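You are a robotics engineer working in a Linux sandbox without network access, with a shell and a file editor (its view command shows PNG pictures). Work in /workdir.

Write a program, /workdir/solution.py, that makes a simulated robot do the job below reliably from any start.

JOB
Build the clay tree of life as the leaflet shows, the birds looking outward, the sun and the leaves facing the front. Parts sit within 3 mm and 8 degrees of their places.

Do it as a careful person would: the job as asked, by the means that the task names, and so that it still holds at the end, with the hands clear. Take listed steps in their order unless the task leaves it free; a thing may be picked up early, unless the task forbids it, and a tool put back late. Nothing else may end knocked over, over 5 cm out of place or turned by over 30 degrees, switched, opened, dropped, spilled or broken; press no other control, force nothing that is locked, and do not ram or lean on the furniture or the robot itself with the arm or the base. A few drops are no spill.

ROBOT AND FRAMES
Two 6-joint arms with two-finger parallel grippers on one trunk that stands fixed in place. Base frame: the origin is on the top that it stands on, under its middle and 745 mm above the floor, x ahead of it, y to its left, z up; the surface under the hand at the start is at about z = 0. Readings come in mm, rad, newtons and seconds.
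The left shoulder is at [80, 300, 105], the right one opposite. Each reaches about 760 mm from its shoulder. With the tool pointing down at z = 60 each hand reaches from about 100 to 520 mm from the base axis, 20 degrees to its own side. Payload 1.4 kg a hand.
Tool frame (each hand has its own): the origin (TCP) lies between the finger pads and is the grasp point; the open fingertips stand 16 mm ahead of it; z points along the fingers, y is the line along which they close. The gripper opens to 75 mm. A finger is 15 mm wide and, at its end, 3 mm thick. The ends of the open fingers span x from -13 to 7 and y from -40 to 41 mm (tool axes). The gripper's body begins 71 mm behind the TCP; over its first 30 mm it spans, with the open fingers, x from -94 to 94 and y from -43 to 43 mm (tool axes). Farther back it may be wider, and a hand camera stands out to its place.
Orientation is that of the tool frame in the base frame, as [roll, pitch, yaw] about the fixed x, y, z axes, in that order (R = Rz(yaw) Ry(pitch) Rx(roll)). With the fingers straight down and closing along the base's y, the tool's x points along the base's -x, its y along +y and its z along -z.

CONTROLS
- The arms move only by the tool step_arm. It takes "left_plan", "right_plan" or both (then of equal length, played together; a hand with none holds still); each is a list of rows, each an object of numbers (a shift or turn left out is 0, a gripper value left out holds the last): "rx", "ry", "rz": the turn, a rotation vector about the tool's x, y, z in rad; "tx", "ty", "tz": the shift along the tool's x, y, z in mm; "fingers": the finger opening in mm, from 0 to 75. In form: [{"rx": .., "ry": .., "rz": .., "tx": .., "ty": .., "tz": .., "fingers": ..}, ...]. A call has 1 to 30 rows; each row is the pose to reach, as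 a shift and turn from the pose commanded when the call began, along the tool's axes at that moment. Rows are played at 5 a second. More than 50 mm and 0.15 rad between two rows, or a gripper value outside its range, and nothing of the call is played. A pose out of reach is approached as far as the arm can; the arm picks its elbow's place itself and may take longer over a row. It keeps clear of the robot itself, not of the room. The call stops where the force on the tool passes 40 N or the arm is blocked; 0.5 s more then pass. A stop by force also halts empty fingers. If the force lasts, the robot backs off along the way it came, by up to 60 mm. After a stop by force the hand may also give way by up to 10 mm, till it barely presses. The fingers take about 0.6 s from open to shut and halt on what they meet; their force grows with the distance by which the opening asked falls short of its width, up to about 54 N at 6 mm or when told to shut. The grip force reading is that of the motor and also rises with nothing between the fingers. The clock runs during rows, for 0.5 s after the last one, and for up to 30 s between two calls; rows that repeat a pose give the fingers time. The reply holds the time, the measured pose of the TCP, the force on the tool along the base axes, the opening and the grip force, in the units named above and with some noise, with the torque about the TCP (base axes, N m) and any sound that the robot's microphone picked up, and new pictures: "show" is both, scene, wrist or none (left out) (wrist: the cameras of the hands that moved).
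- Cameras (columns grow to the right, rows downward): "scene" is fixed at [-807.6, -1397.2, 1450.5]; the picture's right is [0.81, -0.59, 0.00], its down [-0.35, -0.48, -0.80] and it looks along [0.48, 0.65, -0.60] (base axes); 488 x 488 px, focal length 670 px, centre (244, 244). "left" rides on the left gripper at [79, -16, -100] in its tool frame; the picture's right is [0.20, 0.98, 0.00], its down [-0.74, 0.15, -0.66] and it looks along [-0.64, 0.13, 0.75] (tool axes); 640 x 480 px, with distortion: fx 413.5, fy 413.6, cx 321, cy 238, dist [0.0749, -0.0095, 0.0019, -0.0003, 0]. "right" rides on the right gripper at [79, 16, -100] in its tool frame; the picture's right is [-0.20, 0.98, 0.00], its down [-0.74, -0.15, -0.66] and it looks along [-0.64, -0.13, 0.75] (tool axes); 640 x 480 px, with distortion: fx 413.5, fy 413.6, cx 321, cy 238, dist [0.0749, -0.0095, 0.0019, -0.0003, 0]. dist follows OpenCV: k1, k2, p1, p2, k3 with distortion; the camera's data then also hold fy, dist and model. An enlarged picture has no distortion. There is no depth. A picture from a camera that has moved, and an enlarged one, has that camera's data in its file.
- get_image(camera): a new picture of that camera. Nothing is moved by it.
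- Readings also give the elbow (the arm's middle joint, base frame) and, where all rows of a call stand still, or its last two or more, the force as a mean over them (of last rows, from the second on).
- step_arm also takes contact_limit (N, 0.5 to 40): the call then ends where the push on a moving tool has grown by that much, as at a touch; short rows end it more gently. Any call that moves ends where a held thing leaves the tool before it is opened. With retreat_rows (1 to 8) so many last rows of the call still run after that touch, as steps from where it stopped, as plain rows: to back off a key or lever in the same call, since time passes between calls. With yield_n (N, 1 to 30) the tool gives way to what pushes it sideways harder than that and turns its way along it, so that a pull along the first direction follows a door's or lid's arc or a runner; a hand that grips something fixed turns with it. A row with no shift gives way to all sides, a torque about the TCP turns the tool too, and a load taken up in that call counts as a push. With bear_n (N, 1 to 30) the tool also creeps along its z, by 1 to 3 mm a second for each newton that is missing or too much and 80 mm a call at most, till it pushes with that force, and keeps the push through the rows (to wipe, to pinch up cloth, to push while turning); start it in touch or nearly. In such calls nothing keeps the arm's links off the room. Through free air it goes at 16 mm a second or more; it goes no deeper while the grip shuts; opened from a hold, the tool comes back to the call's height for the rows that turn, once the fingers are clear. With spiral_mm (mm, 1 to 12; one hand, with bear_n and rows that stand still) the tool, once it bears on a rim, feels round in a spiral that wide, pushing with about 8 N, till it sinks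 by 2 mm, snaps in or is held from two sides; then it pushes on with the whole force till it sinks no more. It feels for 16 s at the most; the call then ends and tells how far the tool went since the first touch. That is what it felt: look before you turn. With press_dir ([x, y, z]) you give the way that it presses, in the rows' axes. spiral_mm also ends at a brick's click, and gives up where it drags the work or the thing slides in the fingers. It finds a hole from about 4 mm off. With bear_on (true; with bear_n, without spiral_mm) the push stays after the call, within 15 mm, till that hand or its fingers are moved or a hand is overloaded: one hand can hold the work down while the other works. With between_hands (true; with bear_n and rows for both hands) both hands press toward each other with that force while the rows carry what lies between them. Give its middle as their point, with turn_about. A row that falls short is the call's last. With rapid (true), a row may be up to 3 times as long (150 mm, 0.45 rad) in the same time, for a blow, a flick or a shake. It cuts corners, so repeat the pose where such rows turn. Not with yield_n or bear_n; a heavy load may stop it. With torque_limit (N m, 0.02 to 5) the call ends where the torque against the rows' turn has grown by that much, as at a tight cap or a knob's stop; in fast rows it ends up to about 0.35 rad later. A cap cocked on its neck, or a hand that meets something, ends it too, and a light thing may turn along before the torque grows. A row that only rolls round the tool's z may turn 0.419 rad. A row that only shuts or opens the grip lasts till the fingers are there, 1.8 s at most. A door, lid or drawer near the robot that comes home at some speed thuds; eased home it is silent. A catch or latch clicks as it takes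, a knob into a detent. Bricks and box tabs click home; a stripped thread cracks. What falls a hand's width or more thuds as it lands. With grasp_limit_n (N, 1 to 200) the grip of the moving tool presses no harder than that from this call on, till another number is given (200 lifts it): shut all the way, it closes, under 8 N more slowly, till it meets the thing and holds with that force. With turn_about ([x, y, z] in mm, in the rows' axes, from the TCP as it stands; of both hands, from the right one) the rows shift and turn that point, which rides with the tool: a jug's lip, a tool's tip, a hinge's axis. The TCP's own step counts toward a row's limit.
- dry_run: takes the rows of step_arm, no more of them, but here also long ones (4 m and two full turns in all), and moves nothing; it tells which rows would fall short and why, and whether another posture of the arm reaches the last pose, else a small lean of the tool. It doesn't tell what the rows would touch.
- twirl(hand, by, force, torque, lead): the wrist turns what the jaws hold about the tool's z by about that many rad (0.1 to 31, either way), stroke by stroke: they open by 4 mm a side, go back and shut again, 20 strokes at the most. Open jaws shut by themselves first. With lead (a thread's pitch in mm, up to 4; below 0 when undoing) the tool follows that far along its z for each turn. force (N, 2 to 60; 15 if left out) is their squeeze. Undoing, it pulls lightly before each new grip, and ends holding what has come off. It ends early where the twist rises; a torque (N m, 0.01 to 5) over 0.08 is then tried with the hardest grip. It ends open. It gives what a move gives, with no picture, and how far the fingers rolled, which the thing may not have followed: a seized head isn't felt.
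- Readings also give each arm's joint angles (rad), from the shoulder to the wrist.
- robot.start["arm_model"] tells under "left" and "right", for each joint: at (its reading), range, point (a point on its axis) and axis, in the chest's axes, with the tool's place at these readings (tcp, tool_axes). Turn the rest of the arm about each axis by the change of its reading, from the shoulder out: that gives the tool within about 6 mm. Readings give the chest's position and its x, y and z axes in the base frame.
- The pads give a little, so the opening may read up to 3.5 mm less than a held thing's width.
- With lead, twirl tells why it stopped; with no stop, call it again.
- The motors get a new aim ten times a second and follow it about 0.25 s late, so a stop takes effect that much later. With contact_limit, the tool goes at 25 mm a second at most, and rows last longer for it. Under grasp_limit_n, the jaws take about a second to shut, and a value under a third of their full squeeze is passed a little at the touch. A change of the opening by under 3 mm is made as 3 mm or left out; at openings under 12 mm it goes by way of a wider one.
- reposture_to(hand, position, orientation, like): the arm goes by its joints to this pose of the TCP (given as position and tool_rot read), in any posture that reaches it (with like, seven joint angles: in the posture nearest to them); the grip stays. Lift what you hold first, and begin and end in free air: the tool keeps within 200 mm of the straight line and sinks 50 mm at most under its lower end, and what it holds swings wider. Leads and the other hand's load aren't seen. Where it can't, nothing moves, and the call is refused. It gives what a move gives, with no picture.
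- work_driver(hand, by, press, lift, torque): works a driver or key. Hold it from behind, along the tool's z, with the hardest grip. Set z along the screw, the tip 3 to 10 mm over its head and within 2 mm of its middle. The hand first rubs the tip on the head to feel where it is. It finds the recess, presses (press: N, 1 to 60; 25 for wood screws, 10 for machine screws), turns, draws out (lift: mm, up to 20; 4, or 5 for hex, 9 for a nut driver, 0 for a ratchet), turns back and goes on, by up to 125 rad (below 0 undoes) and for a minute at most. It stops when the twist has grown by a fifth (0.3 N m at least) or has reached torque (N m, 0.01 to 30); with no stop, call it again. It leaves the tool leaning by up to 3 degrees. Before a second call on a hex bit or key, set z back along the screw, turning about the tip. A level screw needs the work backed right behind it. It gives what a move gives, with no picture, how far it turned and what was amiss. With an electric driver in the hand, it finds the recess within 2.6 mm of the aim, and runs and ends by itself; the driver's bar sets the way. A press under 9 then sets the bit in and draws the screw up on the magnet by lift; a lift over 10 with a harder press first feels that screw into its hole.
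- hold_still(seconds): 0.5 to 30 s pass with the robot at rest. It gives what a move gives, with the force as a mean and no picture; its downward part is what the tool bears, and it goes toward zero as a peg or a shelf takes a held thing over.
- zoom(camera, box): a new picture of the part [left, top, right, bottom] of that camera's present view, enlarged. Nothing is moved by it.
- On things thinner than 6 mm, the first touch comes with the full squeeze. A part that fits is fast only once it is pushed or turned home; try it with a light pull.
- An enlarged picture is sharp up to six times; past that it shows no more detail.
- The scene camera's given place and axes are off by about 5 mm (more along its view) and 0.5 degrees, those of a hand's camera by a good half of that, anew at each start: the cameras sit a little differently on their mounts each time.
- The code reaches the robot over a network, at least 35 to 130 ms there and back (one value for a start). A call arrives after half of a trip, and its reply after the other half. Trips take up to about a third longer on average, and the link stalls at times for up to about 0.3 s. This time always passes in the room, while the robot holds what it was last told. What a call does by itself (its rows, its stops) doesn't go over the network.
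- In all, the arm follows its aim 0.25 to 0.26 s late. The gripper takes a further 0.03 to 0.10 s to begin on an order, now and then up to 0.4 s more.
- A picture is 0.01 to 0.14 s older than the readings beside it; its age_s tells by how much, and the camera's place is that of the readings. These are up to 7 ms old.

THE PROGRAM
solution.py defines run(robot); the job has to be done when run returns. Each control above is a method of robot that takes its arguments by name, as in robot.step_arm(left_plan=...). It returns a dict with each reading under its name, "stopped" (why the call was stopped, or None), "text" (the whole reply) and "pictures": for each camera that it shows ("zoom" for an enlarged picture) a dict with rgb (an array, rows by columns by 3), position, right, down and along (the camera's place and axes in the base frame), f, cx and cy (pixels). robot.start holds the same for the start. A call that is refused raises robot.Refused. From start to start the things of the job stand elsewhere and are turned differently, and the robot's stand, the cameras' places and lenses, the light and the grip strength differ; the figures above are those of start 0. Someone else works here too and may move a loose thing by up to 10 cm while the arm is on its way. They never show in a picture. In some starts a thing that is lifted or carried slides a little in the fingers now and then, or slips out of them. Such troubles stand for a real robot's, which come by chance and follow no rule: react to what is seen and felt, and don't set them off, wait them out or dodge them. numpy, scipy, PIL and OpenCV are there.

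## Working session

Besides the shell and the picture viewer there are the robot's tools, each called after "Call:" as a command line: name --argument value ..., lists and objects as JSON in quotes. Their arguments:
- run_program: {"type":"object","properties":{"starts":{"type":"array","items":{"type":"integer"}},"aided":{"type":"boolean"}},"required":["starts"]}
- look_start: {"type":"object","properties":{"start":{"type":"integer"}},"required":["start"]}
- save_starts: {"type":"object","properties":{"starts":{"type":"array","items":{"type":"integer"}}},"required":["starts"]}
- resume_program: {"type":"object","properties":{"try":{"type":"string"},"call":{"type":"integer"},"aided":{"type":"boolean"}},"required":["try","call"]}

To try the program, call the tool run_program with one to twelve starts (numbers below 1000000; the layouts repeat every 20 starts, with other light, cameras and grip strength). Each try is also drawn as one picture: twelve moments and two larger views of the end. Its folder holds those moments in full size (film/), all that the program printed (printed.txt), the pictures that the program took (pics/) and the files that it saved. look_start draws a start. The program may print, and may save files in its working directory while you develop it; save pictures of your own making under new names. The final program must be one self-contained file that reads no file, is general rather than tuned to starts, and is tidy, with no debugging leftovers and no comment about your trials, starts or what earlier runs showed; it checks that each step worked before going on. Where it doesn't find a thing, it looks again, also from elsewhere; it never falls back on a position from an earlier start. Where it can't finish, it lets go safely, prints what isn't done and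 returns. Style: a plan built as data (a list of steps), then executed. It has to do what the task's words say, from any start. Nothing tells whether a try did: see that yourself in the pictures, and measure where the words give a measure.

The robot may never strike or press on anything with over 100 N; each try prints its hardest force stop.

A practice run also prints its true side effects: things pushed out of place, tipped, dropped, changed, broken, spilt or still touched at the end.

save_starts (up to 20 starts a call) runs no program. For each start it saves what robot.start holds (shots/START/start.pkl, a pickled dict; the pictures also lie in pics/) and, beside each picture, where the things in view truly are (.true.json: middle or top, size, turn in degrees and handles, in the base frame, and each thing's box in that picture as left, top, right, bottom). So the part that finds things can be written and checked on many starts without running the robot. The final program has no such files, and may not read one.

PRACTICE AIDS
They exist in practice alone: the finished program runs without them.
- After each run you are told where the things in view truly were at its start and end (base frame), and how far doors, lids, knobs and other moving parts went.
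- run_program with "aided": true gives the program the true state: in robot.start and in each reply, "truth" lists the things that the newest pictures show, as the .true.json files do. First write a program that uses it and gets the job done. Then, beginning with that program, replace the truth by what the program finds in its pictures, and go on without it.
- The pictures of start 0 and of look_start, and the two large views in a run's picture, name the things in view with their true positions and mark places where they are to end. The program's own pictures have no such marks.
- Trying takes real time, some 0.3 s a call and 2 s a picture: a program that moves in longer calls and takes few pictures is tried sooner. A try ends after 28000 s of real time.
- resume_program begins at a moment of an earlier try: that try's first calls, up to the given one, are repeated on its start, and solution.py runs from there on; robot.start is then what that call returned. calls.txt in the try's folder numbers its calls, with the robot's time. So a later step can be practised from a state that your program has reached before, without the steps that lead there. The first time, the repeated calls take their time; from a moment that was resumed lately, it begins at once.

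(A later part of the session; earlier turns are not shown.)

```bash
cd /workdir && cat src/e_arm.py
```

```text
# --------------------------------------------------------------------------- the arms

JOINTS = [0, 1, 3, 4, 5, 6]                                   # the third reading is of a fixed joint
FRICTION = np.array([6.5, 3.5, 17.5, 13, 11.5, 12]) * 1e-3    # rad by which each joint trails its command,
LOAD_FRICTION = np.array([0, 2.1, 0, 0, 0, 0]) * 1e-3         # and more for each N m that it bears
BACKLASH = np.array([1.5, .5, .2, .3, .8, .4]) * 1e-3         # rad by which each link trails its motor
SAG = np.array([0, 1.2, 1, 10, 10, 0]) * 1e-3                 # rad by which each link gives to 1 N m
MASSES = np.array([1.4, 1.0, .45, .4, .8])
JOINT_MARGIN = .06
OPEN = 75.0


class Setback(Exception):
    """A step went wrong in a way that a new attempt may mend."""


def hand_turn(yaw, pitch, roll=0):
    """The tool pointing down, then leaning by pitch with its fingertips toward yaw, and sideways by roll."""
    return about(Z, yaw) @ about(-Y, pitch) @ about(X, roll + 0 * yaw) @ np.diag([-1., 1, -1])


class Chain:
    """An arm's kinematics as the robot tells them, for many postures at once."""

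    def __init__(self, model, chest):
        self.rest = np.array(model['at'])[JOINTS]
        self.low, self.high = np.array(model['range'])[JOINTS].T
        self.pivots = chest(np.array(model['point'])[JOINTS])
        self.axes = unit(np.array(model['axis'])[JOINTS]) @ chest.R.T
        self.tool = chest * Pose.from_axes(model['tcp'], model['tool_axes'])
        self.cross = np.cross(np.eye(3), self.axes[:, None])

    def forward(self, q):
        """The tool's pose, and a point on each joint's axis with that axis."""
        change = (np.asarray(q) - self.rest)[..., None, None]
        turns = np.eye(3) + np.sin(change) * self.cross + (1 - np.cos(change)) * (self.cross @ self.cross)
        link, pivots, axes = Pose(np.zeros(np.shape(q)[:-1] + (3,))), [], []
        for j, (pivot, axis) in enumerate(zip(self.pivots, self.axes)):
            link = link * Pose(pivot - turns[..., j, :, :] @ pivot, turns[..., j, :, :])
            pivots.append(link.p + link.R @ pivot)
            axes.append(link.R @ axis)
        return link * self.tool, np.stack(pivots, -2), np.stack(axes, -2)

    def load(self, q):
        """The torque of the arm's own weight at each joint, N m."""
        tool, pivots, axes = self.forward(q)
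        centres = np.concatenate([(pivots[..., 1:4, :] + pivots[..., 2:5, :]) / 2, pivots[..., 4:5, :],
                                  tool([-30, 0, -110])[..., None, :]], -2)
        borne = np.triu(np.ones((6, 5)), -1) * MASSES
        moment = borne @ centres - borne.sum(1)[:, None] * pivots
        return 9.81e-3 * (np.cross(moment, -Z) * axes).sum(-1)

    def solve(self, goal, near=None, margin=0.0):
        """Joint angles for tool poses, and by how much each is missed (mm, or 1/200 rad)."""
        if near is None:
            towards = goal.p - 130 * goal.up - self.pivots[0]
            swing = np.arctan2(towards[..., 1], towards[..., 0])
            twist = np.arctan2(-goal.R[..., 0, 1], goal.R[..., 1, 1])
            near = self.rest + np.multiply.outer(swing, np.eye(6)[0] * self.axes[0, 2]) + np.multiply.outer(
                wrap(twist - swing, 2 * np.pi), np.eye(6)[5] * self.axes[5, 2])
        q = np.clip(near + 0 * goal.p[..., :1], self.low + margin, self.high - margin)
        for damping in (900, 400, 100, 25, 25, 9, 9, 4, 4, 1, 1, 1, 1, 1):
            tool, pivots, axes = self.forward(q)
            error = np.concatenate([goal.p - tool.p, 200 * turn_vector(goal.R @ tool.R.swapaxes(-1, -2))], -1)
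            if length(error).max() < .002:
                break
            slopes = np.concatenate([np.cross(axes, tool.p[..., None, :] - pivots), 200 * axes], -1)
            normal = slopes @ slopes.swapaxes(-1, -2) + damping * np.eye(6)
            step = np.linalg.solve(normal, slopes @ error[..., None])[..., 0]
            step /= np.maximum(np.abs(step).max(-1, keepdims=True) / .5, 1)
            q = np.clip(q + step, self.low + margin, self.high - margin)
        return q, length(error)


class Calibration:
    """Where links and hand camera truly are, in the frame of the mat's grid, for given motor angles."""

    SPREAD = np.r_[[.03] * 6, [3] * 3, [.006] * 3, [.001, .0005, .001, .003, .003, .001], [15] * 3, .02, .02, .5]

    def __init__(self, chain, mount):
        self.chain, self.told_mount, self.samples = chain, mount, []
        self.use(np.zeros(len(self.SPREAD)))

    def use(self, values):
        self.values = values
        self.offsets, shift, twist, sag, place, lean = np.split(values * self.SPREAD, [6, 9, 12, 18, 21])
        self.sag = SAG + sag
        self.mount = Pose(self.told_mount.p + shift, turn(twist) @ self.told_mount.R)
        self.base = Pose(place).turned(turn(lean), self.chain.tool.p)

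    def links(self, motors, play):
        return motors + self.offsets + self.sag * self.chain.load(motors) - BACKLASH * play

    def motors(self, links, play):
        return links - self.offsets - self.sag * self.chain.load(links - self.offsets) + BACKLASH * play

    def camera(self, motors, play):
        return self.base * self.chain.forward(self.links(motors, play))[0] * self.mount

    def errors(self):
        motors, play, places, turns = (np.array(column) for column in zip(*self.samples))
        camera = self.camera(motors, play)
        shift = places - camera.p
        return np.c_[wrap(shift[:, :2], GRID), shift[:, 2], turn_vector(turns @ camera.R.swapaxes(-1, -2))]

    def fit(self, across=1.0):
        def misfit(values):
            self.use(values)
            return np.r_[(self.errors() * [across / .7, across / .7, 1 / .7, 330, 330, 330]).ravel(), values]

        self.use(least_squares(misfit, self.values, loss='soft_l1', max_nfev=15).x)

    def slide(self, by):
        self.use(self.values + np.r_[np.zeros(18), by, np.zeros(4)] / self.SPREAD)

    def first_fit(self):
        """The grid tells places only to within a square: fit heights and turns first, then find its phase."""
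        self.fit(across=0)
        self.slide(np.angle(np.exp(2j * np.pi * self.errors()[:, :2] / GRID).sum(0)) * GRID / (2 * np.pi))
        self.fit()


class Arm:
    """One arm with its gripper and camera. Postures are true link angles, poses are in the mat's frame."""

    def __init__(self, robot, side):
        self.robot, self.side, self.sign, start = robot, side, 1 if side == 'left' else -1, robot.start
        self.chain = Chain(start['arm_model'][side], Pose.from_axes(start['chest position'], start['chest axes']))
        self.motors, self.play, self.bias = self.chain.rest, np.zeros(6), np.zeros(6)
        self.read(start)
        self.command = self.told
        self.calibration = Calibration(self.chain, self.told.inverse() * camera_of(start['pictures'][side]))
        self.held = None

    def read(self, reply):
        self.reply, self.gap = reply, reply[f'{self.side}_finger_gap']
        self.told = Pose(reply[f'{self.side}_position'],
                         Rotation.from_euler('xyz', reply[f'{self.side}_tool_rot']).as_matrix())
        self.motors = self.chain.solve(self.told, np.array(reply[f'{self.side}_joint angles'])[JOINTS])[0]

    @property
    def posture(self):
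        return self.calibration.links(self.motors, self.play)

    @property
    def pose(self):
        return self.tool_at(self.posture)

    def tool_at(self, posture):
        return self.calibration.base * self.chain.forward(posture)[0]

    def solve(self, goal, near=None, margin=JOINT_MARGIN):
        return self.chain.solve(self.calibration.base.inverse() * goal, near, margin)

    def between(self, a, b):
        """Postures from a to b, a brisk row apart."""
        path = self.tool_at(np.linspace(a, b, 5))
        count = max(length(np.diff(path.p, axis=0)).sum() / 22, np.abs(b - a).max() / .08, 1)
        return np.linspace(a, b, int(np.ceil(count)) + 1)[1:]

    def anchor(self):
        """Command a pose outright, so that later rows count from a pose that is known."""
        self.command = self.told
        self.read(self.robot.reposture_to(
            hand=self.side, position=self.command.p.tolist(), like=list(self.reply[f'{self.side}_joint angles']),
            orientation=Rotation.from_matrix(self.command.R).as_euler('xyz').tolist()))

    def send(self, poses, fingers=None, **options):
        """One call of rows to poses in the robot's own frame."""
        steps = self.command.inverse() * poses
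        rows = [dict(zip(('tx', 'ty', 'tz', 'rx', 'ry', 'rz'), row))
                for row in np.c_[steps.p, turn_vector(steps.R)].tolist()]
        if fingers is not None:
            rows = [dict(row, fingers=float(fingers)) for row in rows]
        self.read(self.robot.step_arm(**{f'{self.side}_plan': rows}, **options))
        self.command = poses[-1]
        if self.reply['stopped']:
            self.command = self.told
            raise Setback(f"the {self.side} arm stopped: {self.reply['stopped']}")
        if any(words in self.reply['text'] for words in ('out of reach', "robot's body")):
            self.command = self.told
            raise Setback(f'the {self.side} arm fell short of its aim')

    def run_through(self, commands, fingers=None):
        """Command motor angles row by row, with more rows where a step would be too long."""
        commands = np.vstack([self.chain.solve(self.command, self.motors)[0], commands])
        commands = np.clip(commands, self.chain.low + .003, self.chain.high - .003)
        poses = self.chain.forward(commands)[0]
        parts = np.ceil(np.maximum(length(np.diff(poses.p, axis=0)) / 46, poses[:-1].angle_to(poses[1:]) / 8) + 1e-9)
        rows = np.vstack([np.linspace(a, b, int(n) + 1)[1:] for a, b, n in zip(commands, commands[1:], parts)])
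        for chunk in np.array_split(rows, -(-len(rows) // 30)):
            self.send(self.chain.forward(chunk)[0], fingers)

    def friction(self):
        return FRICTION + LOAD_FRICTION * np.abs(self.chain.load(self.motors))

    def plays_along(self, postures):
        """Which side of its backlash each joint is on at each of some postures, passed one after the other."""
        plays, last = [self.play], self.posture
        for posture in postures:
            moved = np.abs(posture - last) > 6e-4
            plays.append(np.where(moved, np.sign(posture - last), plays[-1]))
            last = np.where(moved, posture, last)
        return np.array(plays[1:])

    def sweep(self, postures, fingers=None):
        """A brisk move through postures, the commands leading by what friction will hold back."""
        plays = self.plays_along(postures)
        aims = self.calibration.motors(postures, plays) + self.bias
        lead = plays * self.friction()
        self.run_through(np.vstack([aims + lead, aims[-1] + lead[-1], aims[-1] + lead[-1], aims[-1]]), fingers)
        self.play = plays[-1]

    def inch(self, goal, pace=2.5, learn=True):
        """A slow straight move in small surges, which keep the joints from sticking; returns how far it is off."""
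        start = self.pose
        count = int(np.ceil(max(length(goal.p - start.p), 2 * start.angle_to(goal)) / (4 * pace) + 1e-9))
        postures, miss = self.solve(start.towards(goal, np.arange(1, count + 1) / count), self.posture, 0)
        if miss.max() > 2:
            raise Setback(f'the {self.side} arm cannot reach that far')
        plays = self.plays_along(postures)
        aims = self.calibration.motors(postures, plays)
        surge = np.where(plays == 0, 1, plays) * self.friction()
        beats = [(aim, push * 1.25) for aim, push in zip(aims, surge)] + [(aims[-1], surge[-1] * k) for k in (1.25, 1.1)]
        rows = [aim + sign * push for aim, push in beats for sign in (1, 1, -1, -1)]
        self.run_through(np.array(rows + [aims[-1]]) + self.bias)
        self.play = plays[-1]
        if learn:
            self.bias = np.clip(self.bias + .45 * (aims[-1] - self.motors), -.04, .04)
        return self.pose.p - goal.p

    def settle(self, goal, within=1.0, pace=2.5):
        """Go straight to a pose in free air and stay at it."""
        for _ in range(4):
            if length(self.inch(goal, pace)) < within:
                return

    def set_fingers(self, opening, **options):
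        self.send(Pose([self.command.p] * 3, [self.command.R] * 3), opening, **options)

    def placed(self, data):
        """A picture of this hand's camera, at the camera's true place."""
        told = camera_of(data) * self.calibration.told_mount.inverse()
        self.motors = self.chain.solve(told, self.motors)[0]
        return Picture.of(data, self.calibration.camera(self.motors, self.play))

    def look(self):
        return self.placed(self.robot.get_image(camera=self.side)['pictures'][self.side])

    def look_at(self, points, most=5.0):
        """An enlarged picture of the part of the view that holds some points."""
        lens = self.robot.start['pictures'][self.side]
        size = np.array(lens['rgb'].shape[1::-1])
        local = (self.pose * self.calibration.mount).inverse()(points)
        uv = [lens['cx'], lens['cy']] + lens['f'] * local[:, :2] / np.maximum(local[:, 2:], 1)
        span = size * np.clip((np.ptp(uv, axis=0) / size).max(), 1 / most, .98)
        corner = np.clip((uv.min(0) + uv.max(0) - span) / 2, 0, size - span)
        box = np.r_[corner, corner + span].astype(int).tolist()
        return self.placed(self.robot.zoom(camera=self.side, box=box)['pictures']['zoom'])

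    def note_grid(self, picture, tolerance):
        """Keep what the mat's grid tells about the camera's pose for the calibration."""
        seen = camera_over_grid(picture, tolerance)
        if seen:
            self.calibration.samples.append((self.motors, self.play, seen.p, seen.R))
        return seen
```

```bash
cd /workdir && cat src/f_room.py src/g_plan.py src/h_carry.py
```

```text
# --------------------------------------------------------------------------- what is where, and ways round it

def finger_section(z):
    """Where a finger begins and ends along the tool's x, and how thick it is, at a depth z."""
    return np.interp(z, (-50, 16), (-94, -10)), 7, np.interp(z, (-60, 16), (23, 3))


@lru_cache(None)
def hand_shape(gap, side):
    """The gripper as it hides things from a camera."""
    def finger(sign):
        rings = []
        for z in (-60, -50, 16):
            back, front, thick = finger_section(z)
            ring = [(front, 0), (front, thick), (back, thick), (back, 0)][::sign]
            rings.append([(x, sign * (gap / 2 + y), z) for x, y in ring])
        return skin([[np.mean(rings[0], 0)] * 4] + rings + [[np.mean(rings[-1], 0)] * 4], 'dark')

    rails, faces, paint = block('dark', [(0, 0, 0, -84), (52, 45, 0, -84), (52, 45, 0, -58), (0, 0, 0, -58)])
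    return Shape(finger(1), finger(-1), (rails - 43 * X, faces, paint),
                 lathe('dark', 8, [(0, -240), (34, -240), (34, -84), (0, -84)], -44 * X),
                 knob('dark', (88, -18 * side, -110), 19))


@lru_cache(None)
def hand_spheres(gap, side):
    """Spheres (x, y, z, radius) that fill the gripper and its camera."""
    spheres = []
    for z in (14.5, 10.5, 6, 1, -5, -12, -20, -29, -39, -50):
        back, front, thick = finger_section(z)
        row = np.linspace(back + thick / 2, front - thick / 2, int((front - back) / max(thick, 4.5)) + 2)
        spheres += [(x, sign * (gap + thick) / 2, z, thick / 2) for x in row for sign in (1, -1)]
    spheres += [(x, y, -71, 13) for x in (-84, -64, -44, -24, -4) for y in (-34, -17, 0, 17, 34)]
    spheres += [(-44, 0, z, 31) for z in (-100, -125, -150)] + [(-80, 0, -95, 20), (86, -17 * side, -108, 20)]
    spheres += [(x, -side * (x + 44) / 7.6, -114, 7) for x in (-5, 10, 25, 40, 55)]
    return np.array(spheres)


def arm_spheres(arm, postures, gap):
    """Centres (postures x spheres x 3) and radii of spheres that fill an arm; its base and upper arm come first."""
    tool, pivots, _ = arm.chain.forward(postures)
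    weights = np.vstack([np.linspace(np.eye(6)[a], np.eye(6)[a + 1], n, endpoint=False)
                         for a, n in ((0, 2), (1, 6), (2, 6), (3, 2), (4, 1))])
    hand = hand_spheres(round(gap), arm.sign)
    centres = np.concatenate([weights @ pivots, tool(hand[:, :3])], 1)
    return arm.calibration.base(centres), np.r_[[55] * 2, [42] * 6, [38] * 6, [42] * 3, hand[:, 3]]


class Thing:
    """A part, a rack or the trunk. Its place counts from its carrier: another thing, a hand, or else the mat."""

    def __init__(self, kind, place, shape=None):
        self.kind, self.place, self.shape, self.carrier = kind, place, shape or SHAPES[kind], None
        self.seat = None

    @property
    def pose(self):
        return self.carrier.pose * self.place if self.carrier else self.place

    def put(self, pose, carrier=None):
        self.carrier, self.place = carrier, carrier.pose.inverse() * pose if carrier else pose

    @property
    def cloud(self):
        return self.pose(self.shape.cloud)


class Room:
    """The things on the mat and round it, and the arms among them."""

    def __init__(self, arms):
        self.arms, self.things, self.racks = arms, [], []
        self.strangers = np.zeros((0, 3))     # points in things beside the mat that have no part in the job
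        self.floor = 175.0                    # the hands stay this high till the things are known
        self.chance = np.random.default_rng(0)
        self.far_edge = 420.0                 # behind it the leaflet leans

    def other(self, arm):
        return self.arms[arm is self.arms[0]]

    def obstacles(self, *without):
        standing = [t.cloud for t in self.things + self.racks if t not in without and t.carrier not in self.arms]
        return cKDTree(np.vstack(standing + [self.strangers]), balanced_tree=False)

    def screens(self, *without):
        """Everything that may hide something from a camera, as (shape, pose)."""
        hands = [(hand_shape(round(arm.gap), arm.sign), arm.pose) for arm in self.arms]
        return hands + [(t.shape, t.pose) for t in self.things + self.racks if t not in without]

    def clearance(self, arm, postures, obstacles, gap, load=None, company=True, sink=0):
        """How near an arm comes to anything at each posture; load is points (tool frame) that it carries.

        Without company the other arm doesn't count, and the mat counts as lower by sink.
        """
        postures = np.atleast_2d(postures)
        centres, radii = arm_spheres(arm, postures, gap)
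        own = length(centres[:, 17:, None] - centres[:, None, :6]) - radii[17:, None] - radii[:6]
        free = own.min((1, 2)) - 15
        if load is not None:
            centres = np.concatenate([centres, arm.tool_at(postures)(load)], 1)
            radii = np.r_[radii, np.ones(len(load))]
        if company:
            other = self.other(arm)
            theirs, their_radii = arm_spheres(other, other.posture[None], other.gap)
            apart = (cdist(centres.reshape(-1, 3), theirs[0]) - their_radii).min(1).reshape(len(postures), -1)
            free = np.minimum(free, (apart - radii).min(1) - 25)
        centres, radii = centres[:, 5:], radii[5:]
        near = obstacles.query(centres, distance_upper_bound=110)[0]
        behind = .4 * centres[..., 2] - .92 * (centres[..., 0] - self.far_edge)
        near[:, 3:] = np.minimum(near, np.minimum(centres[..., 2] - self.floor + sink, behind))[:, 3:]
        return np.minimum(free, (near - radii).min(1))

    def way(self, arm, goal, gap, company=True):
        """Postures that lead to a goal well clear of everything, or None."""
        start, obstacles = arm.posture, self.obstacles()
        load = arm.held.place(thinned(arm.held.shape.cloud, 9)) if arm.held else None
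        ends = np.minimum(self.clearance(arm, [start, goal], obstacles, gap, load, company) - 2, 25)

        def raised(posture, by):
            return np.clip(posture - np.array([0, 1.2, .3, 0, 0, 0]) * by / 500, arm.chain.low + .1, arm.chain.high)

        routes = [[start, raised(start, a), raised(goal, b), goal] for a, b in product((0, 30, 70, 130, 200), repeat=2)]
        routes.sort(key=lambda route: np.abs(np.diff(route, axis=0)).max(1).sum())
        for _ in range(120):
            middle = start + (goal - start) * self.chance.uniform(.2, .8, 6) + self.chance.normal(0, .25, 6)
            middle = np.clip(raised(middle, 120), arm.chain.low + .1, arm.chain.high - .1)
            routes.append([start, raised(start, self.chance.uniform(0, 100)), middle,
                           raised(goal, self.chance.uniform(0, 100)), goal])
        for route in routes:
            postures = np.vstack([start] + [arm.between(a, b) for a, b in zip(route, route[1:])])
            gone = np.r_[0, np.cumsum(length(np.diff(arm.tool_at(postures).p, axis=0)))]
            needed = np.minimum(*(np.clip(end + .15 * away, np.minimum(end + .6 * away, 0), 25)
                                  for end, away in zip(ends, (gone, gone[-1] - gone))))
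            if (self.clearance(arm, postures, obstacles, gap, load, company) >= needed).all():
                return postures[1:]
        return None

    def try_travel(self, arm, goal, fingers=OPEN):
        """Take an arm to a posture, if need be after getting the other one out of its way. False if no way is free."""
        gap = max(arm.gap, fingers or 0)
        way = self.way(arm, goal, gap)
        if way is None and self.way(arm, goal, gap, company=False) is not None:
            self.park(self.other(arm))
            way = self.way(arm, goal, gap)
        if way is not None:
            arm.sweep(way, fingers)
        return way is not None

    def travel(self, arm, goal, fingers=None):
        if not self.try_travel(arm, goal, fingers):
            raise Setback(f'the {arm.side} arm finds no free way')

    def park(self, arm):
        """Fold an arm up high on its own side."""
        obstacles = self.obstacles()
        for swing, lean in product((.25, .6, 0, -.3), (-.35, -.6)):
            goal = np.array([swing * arm.sign * arm.chain.axes[0, 2], lean, 1.55, 1.25, np.pi / 2, 0])
            way = self.way(arm, goal, arm.gap) if self.clearance(arm, goal, obstacles, OPEN)[0] > 25 else None
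            if way is not None:
                return arm.sweep(way)
        raise Setback(f'the {arm.side} arm cannot be put out of the way')

    def tour(self, arm, spots, need, count):
        """Yield pictures from high postures, each chosen to show the spots that most need it; need is used up."""
        postures = self.chance.uniform([-.6, -.7, .8, 1.0, 1.0, -1.9], [1.2, .7, 2.0, 1.46, 2.14, 1.9], (2500, 6))
        postures[:, 0] *= -arm.sign * arm.chain.axes[0, 2]
        postures = postures[arm.tool_at(postures).p[:, 2] > 190]
        postures = postures[self.clearance(arm, postures, self.obstacles(), OPEN) > 22]
        cameras = arm.tool_at(postures) * arm.calibration.mount
        local = cameras.inverse()(spots)
        column, row = (local[..., k] / np.maximum(local[..., 2], 1) for k in (0, 1))
        free = (row > -.52) & (np.abs(column) < np.interp(row, (-.24, -.05, .3, .31), (.7, .2, .2, -1)))
        worth = free * np.minimum((330 / length(local)) ** 2 * cameras.p[:, 2:] / length(local), .7)
        for _ in range(count):
            k = np.argmax(worth @ need * (1 - .06 * np.abs(postures - arm.posture).max(1)))
            if self.try_travel(arm, postures[k]):
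                need *= 1 - worth[k]
                yield arm.look()
            worth[k] = 0

    def view(self, arm, target, distances, cost, avoid=()):
        """Take a hand's camera to where it sees a point best; cost rates the lines of sight. False if none will do.

        avoid lists postures of the other arm that must stay free and must not block the view.
        """
        yaw, pitch, roll, row, distance = combinations(range(-180, 180, 15), range(-10, 60, 10), (-25, 0, 25),
                                                       (-.45, -.2, .05), distances)
        turns, mount = hand_turn(yaw, pitch, roll), arm.calibration.mount
        sight = rotated(turns @ mount.R, unit(np.outer(row, Y) + Z)) * distance[:, None]
        postures, miss = arm.solve(Pose(target - sight - turns @ mount.p, turns))
        rating = cost(sight) + np.abs(roll) / 100 + .3 * np.abs(postures - arm.posture).max(1)
        obstacles, other = self.obstacles(), self.other(arm)
        theirs, their_radii = arm_spheres(other, np.reshape(avoid, (-1, 6)) if len(avoid) else other.posture[None],
                                          other.gap)
        theirs, their_radii = theirs.reshape(-1, 3), np.tile(their_radii, len(theirs))
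        for k in [k for k in np.argsort(rating) if miss[k] < 1][:400]:
            line = target - np.outer(np.arange(35, distance[k] - 40, 5), unit(sight[k]))
            centres, radii = arm_spheres(arm, postures[k][None], OPEN)
            if (obstacles.query(line)[0].min() < 7 or (cdist(line, theirs) - their_radii).min() < 7
                    or (cdist(centres[0], theirs) - their_radii - radii[:, None]).min() < 55
                    or self.clearance(arm, postures[k], obstacles, OPEN, company=False)[0] < 20):
                continue
            if self.try_travel(arm, postures[k]):
                return True
        return False


# --------------------------------------------------------------------------- the job as data

# A grip: the height on the part at which the fingers close, how far toward their tips that lies, the part's width
# there, and the ways that the fingers may point round the part's axis (0 closes along its y) and roll.
Grip = namedtuple('Grip', 'height depth width yaws rolls', defaults=[range(-180, 180, 15), (0,)])
# A kind of part: its main colour, the turns about its axis that leave it as it was, its peg's length, its grips.
Kind = namedtuple('Kind', 'colour spins peg grips')
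ROUND, TWO_FACED, ONE_WAY = range(-180, 180, 30), (0, 180), (0,)
ACROSS_LIMBS = (-120, -105, -90, -75, -60, -50, 50, 60, 75, 90, 105, 120)
KINDS = {
    'trunk': Kind('clay', ONE_WAY, 0, []),
    'long bough': Kind('teal', TWO_FACED, 0, [Grip(14, 7, 37, ACROSS_LIMBS)]),
    'short bough': Kind('teal', TWO_FACED, 0, [Grip(14, 7, 37, ACROSS_LIMBS)]),
    'bead': Kind('purple', ROUND, 0, [Grip(20, 2, 41)]),
    'sun': Kind('gold', ONE_WAY, 0, [Grip(47, 0, 12, (-90, 90))]),
    'bird': Kind('blue', ONE_WAY, 14, [Grip(18, 3, 22, (-90, 90), (0, -6, 6, -12, 12))]),
    'pink flower': Kind('pink', ROUND, 14, [Grip(19, 3, 33)]),
    'yellow flower': Kind('yellow', ROUND, 14, [Grip(19, 3, 33)]),
    'holder': Kind('orange', ROUND, 14, [Grip(19.5, 10, 24.5)]),
    'pear': Kind('lime', ROUND, 14, [Grip(15, 6, 24)]),
    'apple': Kind('red', ROUND, 14, [Grip(15.5, 5, 25.5)]),
    'leaf': Kind('green', TWO_FACED, 14, [Grip(18.5, 3, 22, (0, 180)), Grip(24, 3, 9, (-90, 90))]),
    'candle': Kind('white', ROUND, 0, [Grip(48, 0, 14)]),
}

# A step of the leaflet: which part goes onto which, where its origin ends in that one's frame (x to the back, y to
# the left), the height of the hole's mouth or the post's top in that frame, and the part's turn (a bird's beak
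# points along -y).
Step = namedtuple('Step', 'name kind onto at mouth yaw', defaults=[0])
PLAN = [
    Step('pear', 'pear', 'trunk', (-32, 40, 22), 22),
    Step('apple', 'apple', 'trunk', (-32, -40, 22), 22),
    Step('long bough', 'long bough', 'trunk', (0, 0, 60), 162),
    Step('left leaf', 'leaf', 'long bough', (0, 56, 22), 22),
    Step('right leaf', 'leaf', 'long bough', (0, -56, 22), 22),
    Step('left pink flower', 'pink flower', 'long bough', (0, 102, 32), 32),
    Step('right pink flower', 'pink flower', 'long bough', (0, -102, 32), 32),
    Step('left holder', 'holder', 'long bough', (0, 148, 52), 52),
    Step('right holder', 'holder', 'long bough', (0, -148, 52), 52),
    Step('bead', 'bead', 'trunk', (0, 0, 82), 162),
    Step('short bough', 'short bough', 'trunk', (0, 0, 122), 162),
    Step('sun', 'sun', 'trunk', (0, 0, 144), 162),
    Step('left yellow flower', 'yellow flower', 'short bough', (0, 50, 28), 28),
    Step('right yellow flower', 'yellow flower', 'short bough', (0, -50, 28), 28),
    Step('left bird', 'bird', 'short bough', (0, 94, 46), 46, 180),
    Step('right bird', 'bird', 'short bough', (0, -94, 46), 46),
    Step('left candle', 'candle', 'left holder', (0, 0, 9), 22),
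    Step('right candle', 'candle', 'right holder', (0, 0, 9), 22),
]


# --------------------------------------------------------------------------- choosing how to carry a part

BACK_OFF = 48.0     # mm along the fingers between a grip and where the hand starts for it
HOVER = 14.0        # mm over a hole or a post at which a part arrives
SLACK = 16.0        # mm by which the fingers open wider than a part

Carry = namedtuple('Carry', 'arm grasp width spin postures')


class Seat:
    """Where a part is to end: its pose in its support's frame, and how far above that it begins to engage."""

    def __init__(self, support, place, rise, peg):
        self.support, self.place, self.rise = support, place, rise
        self.mouth = place.p + (rise - peg) * Z

    def pose(self, height=0.0):
        return self.support.pose * self.place.shifted(height * Z)


def along_fingers(tool, by):
    return tool.shifted(by * tool.up)


def plan_carry(room, thing, seat):
    """The arm and grip that can best take a part from where it is to a seat, or None."""
    kind, options = KINDS[thing.kind], []
    lift = (thing.pose.p[2] > 3 and thing.pose.tilt < 30) * 6 + 22 if not thing.seat else thing.seat.rise + HOVER
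    for arm, grip in product(room.arms, kind.grips):
        yaw, pitch, roll = combinations(grip.yaws, range(0, 85, 5), grip.rolls)
        turns = hand_turn(yaw, pitch, roll)
        grasps = Pose(grip.height * Z - turns @ [-1, 0, grip.depth], turns)

        def reach(stations):
            postures, misses = zip(*(arm.solve(station) for station in stations))
            postures = np.stack(postures, 1)
            margin = np.minimum(postures - arm.chain.low, arm.chain.high - postures).min((1, 2))
            stretch = np.maximum(postures[:, 1, 1] - .8, 0) + np.maximum(.9 - postures[:, 1, 2], 0)
            return postures, np.max(misses, 0) < .3, 12 * np.maximum(.2 - margin, 0) + 2 * stretch

        picks = thing.pose * grasps
        taking, able, strain = reach([along_fingers(picks, -BACK_OFF), picks, picks.shifted(lift * Z)])
        k, spin = combinations(np.flatnonzero(able), kind.spins) if able.any() else np.zeros((2, 0))
        if not len(k):
            continue
        k = k.astype(int)
        ends = seat.pose() * Pose(np.zeros((len(k), 3)), about(Z, spin)) * grasps[k]
        giving, able, more = reach([ends.shifted((seat.rise + HOVER) * Z), ends, along_fingers(ends, -BACK_OFF)])
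        cost = strain[k] + more + np.abs(pitch[k] - 20) / 20 + np.abs(roll[k]) / 10 + picks[k].angle_to(ends) / 120
        options += [(cost[n], (arm, grip, k[n]), Carry(arm, grasps[k[n]], grip.width, spin[n],
                                                       np.r_[taking[k[n]], giving[n]])) for n in np.flatnonzero(able)]

    supports = [t for t in room.racks + [seat.support, thing.carrier] if t in room.things + room.racks]
    others = room.obstacles(thing, *supports)
    below = cKDTree(np.vstack([t.cloud for t in supports] + [-1e3 * Z]))

    def room_for(carry, a, b, wide, laden=False):
        """The clearance between two postures; what a part stands on may be nearly touched."""
        line, gap = np.linspace(carry.postures[a], carry.postures[b], 7), min(carry.width + wide, OPEN)
        far = room.clearance(carry.arm, line, others, gap, company=False, sink=12).min()
        return far if room.clearance(carry.arm, line, below, gap, company=False).min() > .5 else -1

    best, at_pick = (np.inf, None), {}
    for cost, key, carry in sorted(options, key=lambda option: option[0])[:1500]:
        if cost > best[0]:
            break
        if key not in at_pick:
            at_pick[key] = min(room_for(carry, 0, 1, SLACK), room_for(carry, 1, 2, 0))
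        if at_pick[key] > 3:
            free = min(at_pick[key], room_for(carry, 3, 4, 0), room_for(carry, 4, 5, SLACK * .7))
            if free > 3:
                best = min(best, (cost + max(12 - free, 0) / 4, carry), key=lambda option: option[0])
    return best[1]
```

```bash
cd /workdir && cat dev/hooks.py dev/vt.py dev/fake.py dev/stub.py dev/why.py dev/x_survey.py; cat /tmp/t7.py /tmp/t8.py; ls runs; ls start0/pics
```

```text
# ======== dev hooks (never in the final program)
import pickle, time, traceback
LOG=[]; CALLS=[0]
class Counting:
    def __init__(s,robot): s.r=robot; s.start=robot.start; s.Refused=robot.Refused
    def __getattr__(s,name):
        if name.startswith('__'): raise AttributeError(name)
        f=getattr(s.r,name)
        def call(**kw):
            CALLS[0]+=1; r=f(**kw)
            extra=[l for l in r['text'].split('\n') if not l.startswith(('clock','left','right','chest','picture'))]
            if name not in('get_image','zoom') and extra: note('text',name,extra)
            return r
        return call
_txt=[]
def note(*a):
    f=lambda x: np.array2string(x,precision=2,suppress_small=True,max_line_width=200) if isinstance(x,np.ndarray) else f'{x:.2f}' if isinstance(x,float) else str(x)
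    _txt.append(f'[{CALLS[0]}] '+' '.join(map(f,a)))
def flush():
    open('log.txt','w').write('\n'.join(_txt)+'\n'); pickle.dump(LOG,open('log.pkl','wb'))
_placed=Arm.placed
def placed(self,data):
    p=_placed(self,data); p.call=CALLS[0]
    LOG.append(dict(t='pic',call=CALLS[0],side=self.side,data={k:v for k,v in data.items() if k!='rgb'},p=p.camera.p,R=p.camera.R,tp=self.pose.p,tR=self.pose.R,gap=self.gap,motors=self.motors,play=self.play,cmd=self.chain.solve(self.command,self.motors)[0]))
    return p
Arm.placed=placed
# dev helpers: load src, draw fits
import glob,pickle,sys,time
from PIL import Image
for _f in sorted(glob.glob('/workdir/src/[a-y]_*.py')): exec(compile(open(_f).read(),_f,'exec'))
np.set_printoptions(precision=2,suppress=True,linewidth=190)
def views(run): return {v['i']:v for v in pickle.load(open(f'/tmp/views_{run}.pkl','rb'))}
def pic(v): return Picture(v['rgb'],(v['f'],v['fy']),(v['cx'],v['cy']),Pose(v['p'],v['R']))
def draw(p,things,others=(),label='',crop=True,size=370,flip=True,focus=None):
    im=np.ascontiguousarray(np.clip(p.rgb,0,255).astype(np.uint8)); os_=[Outline(p,s,T,others,focus or WHOLE,250) for s,T in things]
    uv=np.concatenate([o.uv for o in os_]) if os_ else np.zeros((0,2))
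    lo,hi=np.zeros(2),p.size*1.
    if crop and len(uv): lo=np.maximum(uv.min(0)-20,0); hi=np.minimum(uv.max(0)+20,p.size)
    lo=lo.astype(int); hi=hi.astype(int); k=size/max(hi-lo) if crop else size/p.size[0]
    im=cv2.resize(im[lo[1]:hi[1],lo[0]:hi[0]],None,fx=k,fy=k,interpolation=cv2.INTER_CUBIC if k>1 else cv2.INTER_AREA)
    for o in os_:
        if not len(o.uv): continue
        off,sure=find_edges(p,o,2)
        for u,e,s in zip((o.uv-lo)*k,off,sure):
            cv2.circle(im,(int(u[0]*16-8),int(u[1]*16-8)),12,(0,255,0) if abs(e)<1.2 and s>.1 else (255,255,0) if s>.1 else (255,0,255),-1,cv2.LINE_AA,4)
    if flip: im=np.ascontiguousarray(im[::-1,::-1])
    cv2.putText(im,label,(3,12),0,.42,(255,255,255),1); return im
def mont(ims,W=1500,out='/tmp/m.png'):
    x=y=h=0; M=np.zeros((8000,W,3),np.uint8)
    for i in ims:
        if x+i.shape[1]>W: x=0;y+=h;h=0
        M[y:y+i.shape[0],x:x+i.shape[1]]=i; x+=i.shape[1]+2; h=max(h,i.shape[0]+2)
    Image.fromarray(M[:y+h]).save(out)
TRUE=dict(left={'holder':(245,288,25),'pink flower':(245,346,25),'yellow flower':(245,404,25),'candle':(245,462,9),'leaf':(330,289,25),'bird':(330,347,25),'pear':(330,404,25),'bead':(330,462,9),'long bough':(460,315,9),'trunk':(330,95,9)},
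 right={'holder':(330,-226,25),'pink flower':(330,-168,25),'yellow flower':(245,-168,25),'candle':(245,-342,9),'leaf':(245,-283,25),'bird':(245,-225,25),'apple':(330,-284,25),'sun':(330,-342,9),'short bough':(460,-260,9),'trunk':(330,95,9)})
import os,json
def runlog(run):
    L=pickle.load(open(f'/workdir/runs/{run}/log.pkl','rb')); P=[e for e in L if e['t']=='pic']
    F=sorted(glob.glob(f'/workdir/runs/{run}/pics/*.png'),key=lambda f:int(os.path.basename(f).split('_')[0]))
    for e,f in zip(P[::-1],F[::-1]): e['file']=f
    return L
def rgb_of(run,e):
    return np.array(Image.open(e['file']).convert('RGB'))
def picture(run,e): 
    p=Picture.of(dict(e['data'],rgb=rgb_of(run,e)),Pose(e['p'],e['R'])); p.call=e['call']; return p
# a kinematic stand-in for the robot, to try planning code offline
from vt import *
class Fake:
    class Refused(Exception): pass
    def __init__(s,n=0):
        s.start=pickle.load(open(f'/workdir/shots/{n}/start.pkl','rb')); s.r=dict(s.start); s.r['text']=''; s.calls=0
        s.ch={h:Chain(s.start['arm_model'][h],Pose((0,0,105))) for h in('left','right')}
        s.cmd={h:s.ch[h].tool for h in s.ch}; s.q={h:s.ch[h].rest for h in s.ch}
        s.mount={h:s.cmd[h].inverse()*camera_of(s.start['pictures'][h]) for h in s.ch}
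    def set(s,h,P):
        s.cmd[h]=P; s.q[h],m=s.ch[h].solve(P,s.q[h]); assert m<1,m
        s.r[h+'_position']=P.p; s.r[h+'_tool_rot']=Rotation.from_matrix(P.R).as_euler('xyz'); s.r[h+'_joint angles']=np.insert(s.q[h],2,0)
    def reposture_to(s,hand,position,orientation,like=None): s.set(hand,Pose(position,Rotation.from_euler('xyz',orientation).as_matrix())); return dict(s.r)
    def step_arm(s,left_plan=None,right_plan=None,**k):
        s.calls+=1
        for h,rows in(('left',left_plan),('right',right_plan)):
            if rows:
                assert len(rows)<=30; c=s.cmd[h]
                for r in rows:
                    P=c*Pose([r['tx'],r['ty'],r['tz']],turn([r['rx'],r['ry'],r['rz']])); assert length(P.p-s.cmd[h].p)<50 and P.angle_to(s.cmd[h])<8.59
                    s.set(h,P)
                    if 'fingers' in r: s.r[h+'_finger_gap']=r['fingers']
        return dict(s.r)
    def get_image(s,camera):
        c=s.cmd[camera]*s.mount[camera]; d=dict(s.start['pictures'][camera],position=c.p,right=c.R[:,0],down=c.R[:,1],along=c.R[:,2]); return dict(pictures={camera:d},text='')
TRUE_PLACES=[('holder',245,288,16),('pink flower',245,346,16),('yellow flower',245,404,16),('candle',245,462,0),('leaf',330,289,16),('bird',330,347,16),('pear',330,404,16),('bead',330,462,0),('long bough',460,315,0),('trunk',330,95,0),
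 ('holder',330,-226,16),('pink flower',330,-168,16),('yellow flower',245,-168,16),('candle',245,-342,0),('leaf',245,-283,16),('bird',245,-225,16),('apple',330,-284,16),('sun',330,-342,0),('short bough',460,-260,0)]
RACK=Shape(block('wood',[(0,0,0,0),(12,30,0,0),(12,30,0,16),(0,0,0,16)]))
def stub_room(room,off=np.zeros(3)):
    room.things=[Thing(k,Pose(np.array(p,float)+off)) for k,*p in TRUE_PLACES]
    room.racks=[Thing('rack',Pose(np.array([x,y,0.])+off),RACK) for k,x,y,z in TRUE_PLACES if z or k=='candle']
    x,z=combinations(range(180,480,6),range(0,106,6)); room.strangers=np.c_[x,np.full(len(x),-385),z]+off
    room.floor=0; room.far_edge=495+off[0]
def why(room,arm,thing,seat,grip,yaw,pitch,spin=0):
    T=hand_turn(np.array(yaw*1.),np.array(pitch*1.)); g=Pose(grip.height*Z-T@[-1,0,grip.depth],T); pk=thing.pose*g; e=seat.pose()*Pose((0,0,0),about(Z,spin))*g
    print(thing.kind,arm.side,yaw,pitch)
    for name,P,gap in (('pre',along_fingers(pk,-BACK_OFF),SLACK),('pick',pk,SLACK),('lift',pk.shifted(28*Z),0),('hover',e.shifted((seat.rise+HOVER)*Z),0),('seat',e,SLACK*.7),('exit',along_fingers(e,-BACK_OFF),SLACK*.7)):
        q,m=arm.solve(P); c,r=arm_spheres(arm,q[None],grip.width+gap); c=c[0]
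        o=[(round(float((cKDTree(t.cloud).query(c[5:])[0]-r[5:]).min()),1),t.kind,int((cKDTree(t.cloud).query(c[5:])[0]-r[5:]).argmin())+5) for t in room.things+room.racks if t is not thing]
        o+=[(round(float((cKDTree(room.strangers).query(c[5:])[0]-r[5:]).min()),1),'stranger'),(round(float((length(c[17:,None]-c[None,:6])-r[17:,None]-r[:6]).min()-15),1),'self'),(round(float((.4*c[8:,2]-.92*(c[8:,0]-room.far_edge)-r[8:]).min()),1),'far'),(round(float((c[8:,2]-r[8:]).min()),1),'floor')]
        print('  ',name,round(float(m),1),q,sorted(o)[:3])
def run(robot):
    robot=Counting(robot)
    try: note(open('/workdir/NOTES.md').read()[:20])
    except Exception as e: note('cannot read',e)
    try:
        arms=[Arm(robot,s) for s in('left','right')]; room=Room(arms)
        for a in arms: a.anchor()
        for a in arms: room.park(a)
        spots=combinations(range(205,500,30),range(-500,520,40),[0]).T
        pics=[]
        for a in arms:
            need=np.where(spots[:,1]*a.sign>-110,1,.2)
            for p in room.tour(a,spots,need,11):
                g=a.note_grid(p,.1); note(a.side,a.pose.p,a.posture,g is not None); pics.append((a,p,a.motors,a.play))
            a.calibration.first_fit(); note(a.calibration.errors()*[1,1,1,1e3,1e3,1e3])
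            room.park(a)
        pickle.dump([dict(side=a.side,call=p.call,rgb=p.rgb.astype(np.uint8),focal=p.focal,centre=p.centre,p=a.calibration.camera(m,pl).p,R=a.calibration.camera(m,pl).R,mp=a.calibration.mount.p,mR=a.calibration.mount.R) for a,p,m,pl in pics],open('survey.pkl','wb'))
        a=arms[0]; g=Pose([330,250,200],hand_turn(-10,30)); room.travel(a,a.solve(g)[0]); note('sweep',a.pose.p-g.p)
        rng=np.random.default_rng(0)
        for i in range(16):
            g2=g.shifted(rng.uniform(-1,1,3)*(20,5,1.5,1.5)[i%4]); note('inch',a.inch(g2),a.bias*1e3)
    except Exception: note(traceback.format_exc())
    flush()
import sys; sys.path.insert(0,'/workdir/dev')
from fake import *
import vt; exec(open('/workdir/dev/stub.py').read())
robot=Fake(); arms=[Arm(robot,s) for s in('left','right')]; room=Room(arms); stub_room(room)
for a in arms: a.calibration.values[20]=-9/15; a.calibration.slide([0,0])
named={'trunk':room.things[9]}
for st in PLAN:
    seat=Seat(named[st.onto],Pose(st.at,about(Z,st.yaw)),st.mouth-st.at[2]+KINDS[st.kind].peg,KINDS[st.kind].peg)
    th=min((t for t in room.things if t.kind==st.kind and not t.seat),key=lambda t:length(t.pose.p-seat.pose().p)); t=time.time()
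    c=plan_carry(room,th,seat)
    if c:
        g=c.grasp; z=g.up; pitch=np.degrees(np.arccos(-z[2])); yaw=np.degrees(np.arctan2(-g.R[0,1],g.R[1,1]))
        print(st.name,c.arm.side,'yaw',round(yaw),'pitch',round(pitch),'roll',round(np.degrees(np.arcsin(g.R[2,1]))),'spin',c.spin,'w',c.width,c.postures[1],c.postures[3],round(time.time()-t,1))
    else: print(st.name,None,round(time.time()-t,1))
    th.put(seat.pose(),seat.support); th.seat=seat; named[st.name]=th
import sys; sys.path.insert(0,'/workdir/dev')
from fake import *
import vt; exec(open('/workdir/dev/stub.py').read()); exec(open('/workdir/dev/why.py').read())
robot=Fake(); arms=[Arm(robot,s) for s in('left','right')]; room=Room(arms); stub_room(room)
for a in arms: a.calibration.values[20]=-9/15; a.calibration.slide([0,0])
named={'trunk':room.things[9]}
W={'pear':[(0,0,-15,15)],'long bough':[(0,0,-60,30)],'left leaf':[(0,0,0,20),(0,1,-90,20)],'sun':[(0,0,-90,40),(1,0,90,35)],'left yellow flower':[(0,0,-45,25)],'left candle':[(0,0,-30,20)],'right candle':[(1,0,15,25)],'right bird':[(1,0,90,30)]}
for st in PLAN:
    seat=Seat(named[st.onto],Pose(st.at,about(Z,st.yaw)),st.mouth-st.at[2]+KINDS[st.kind].peg,KINDS[st.kind].peg)
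    th=min((t for t in room.things if t.kind==st.kind and not t.seat),key=lambda t:length(t.pose.p-seat.pose().p))
    for a,g,y,p in W.get(st.name,[]): why(room,arms[a],th,seat,KINDS[st.kind].grips[g],y,p)
    th.put(seat.pose(),seat.support); th.seat=seat; named[st.name]=th
002_start1
003_start0
004_start4
005_start0
005_start1
006_start0
006_start1
006_start2
007_start17
008_start3
009_start3
010_start10
010_start5
011_start5
000_left.json
000_left.png
000_right.json
000_right.png
000_scene.json
000_scene.png
```

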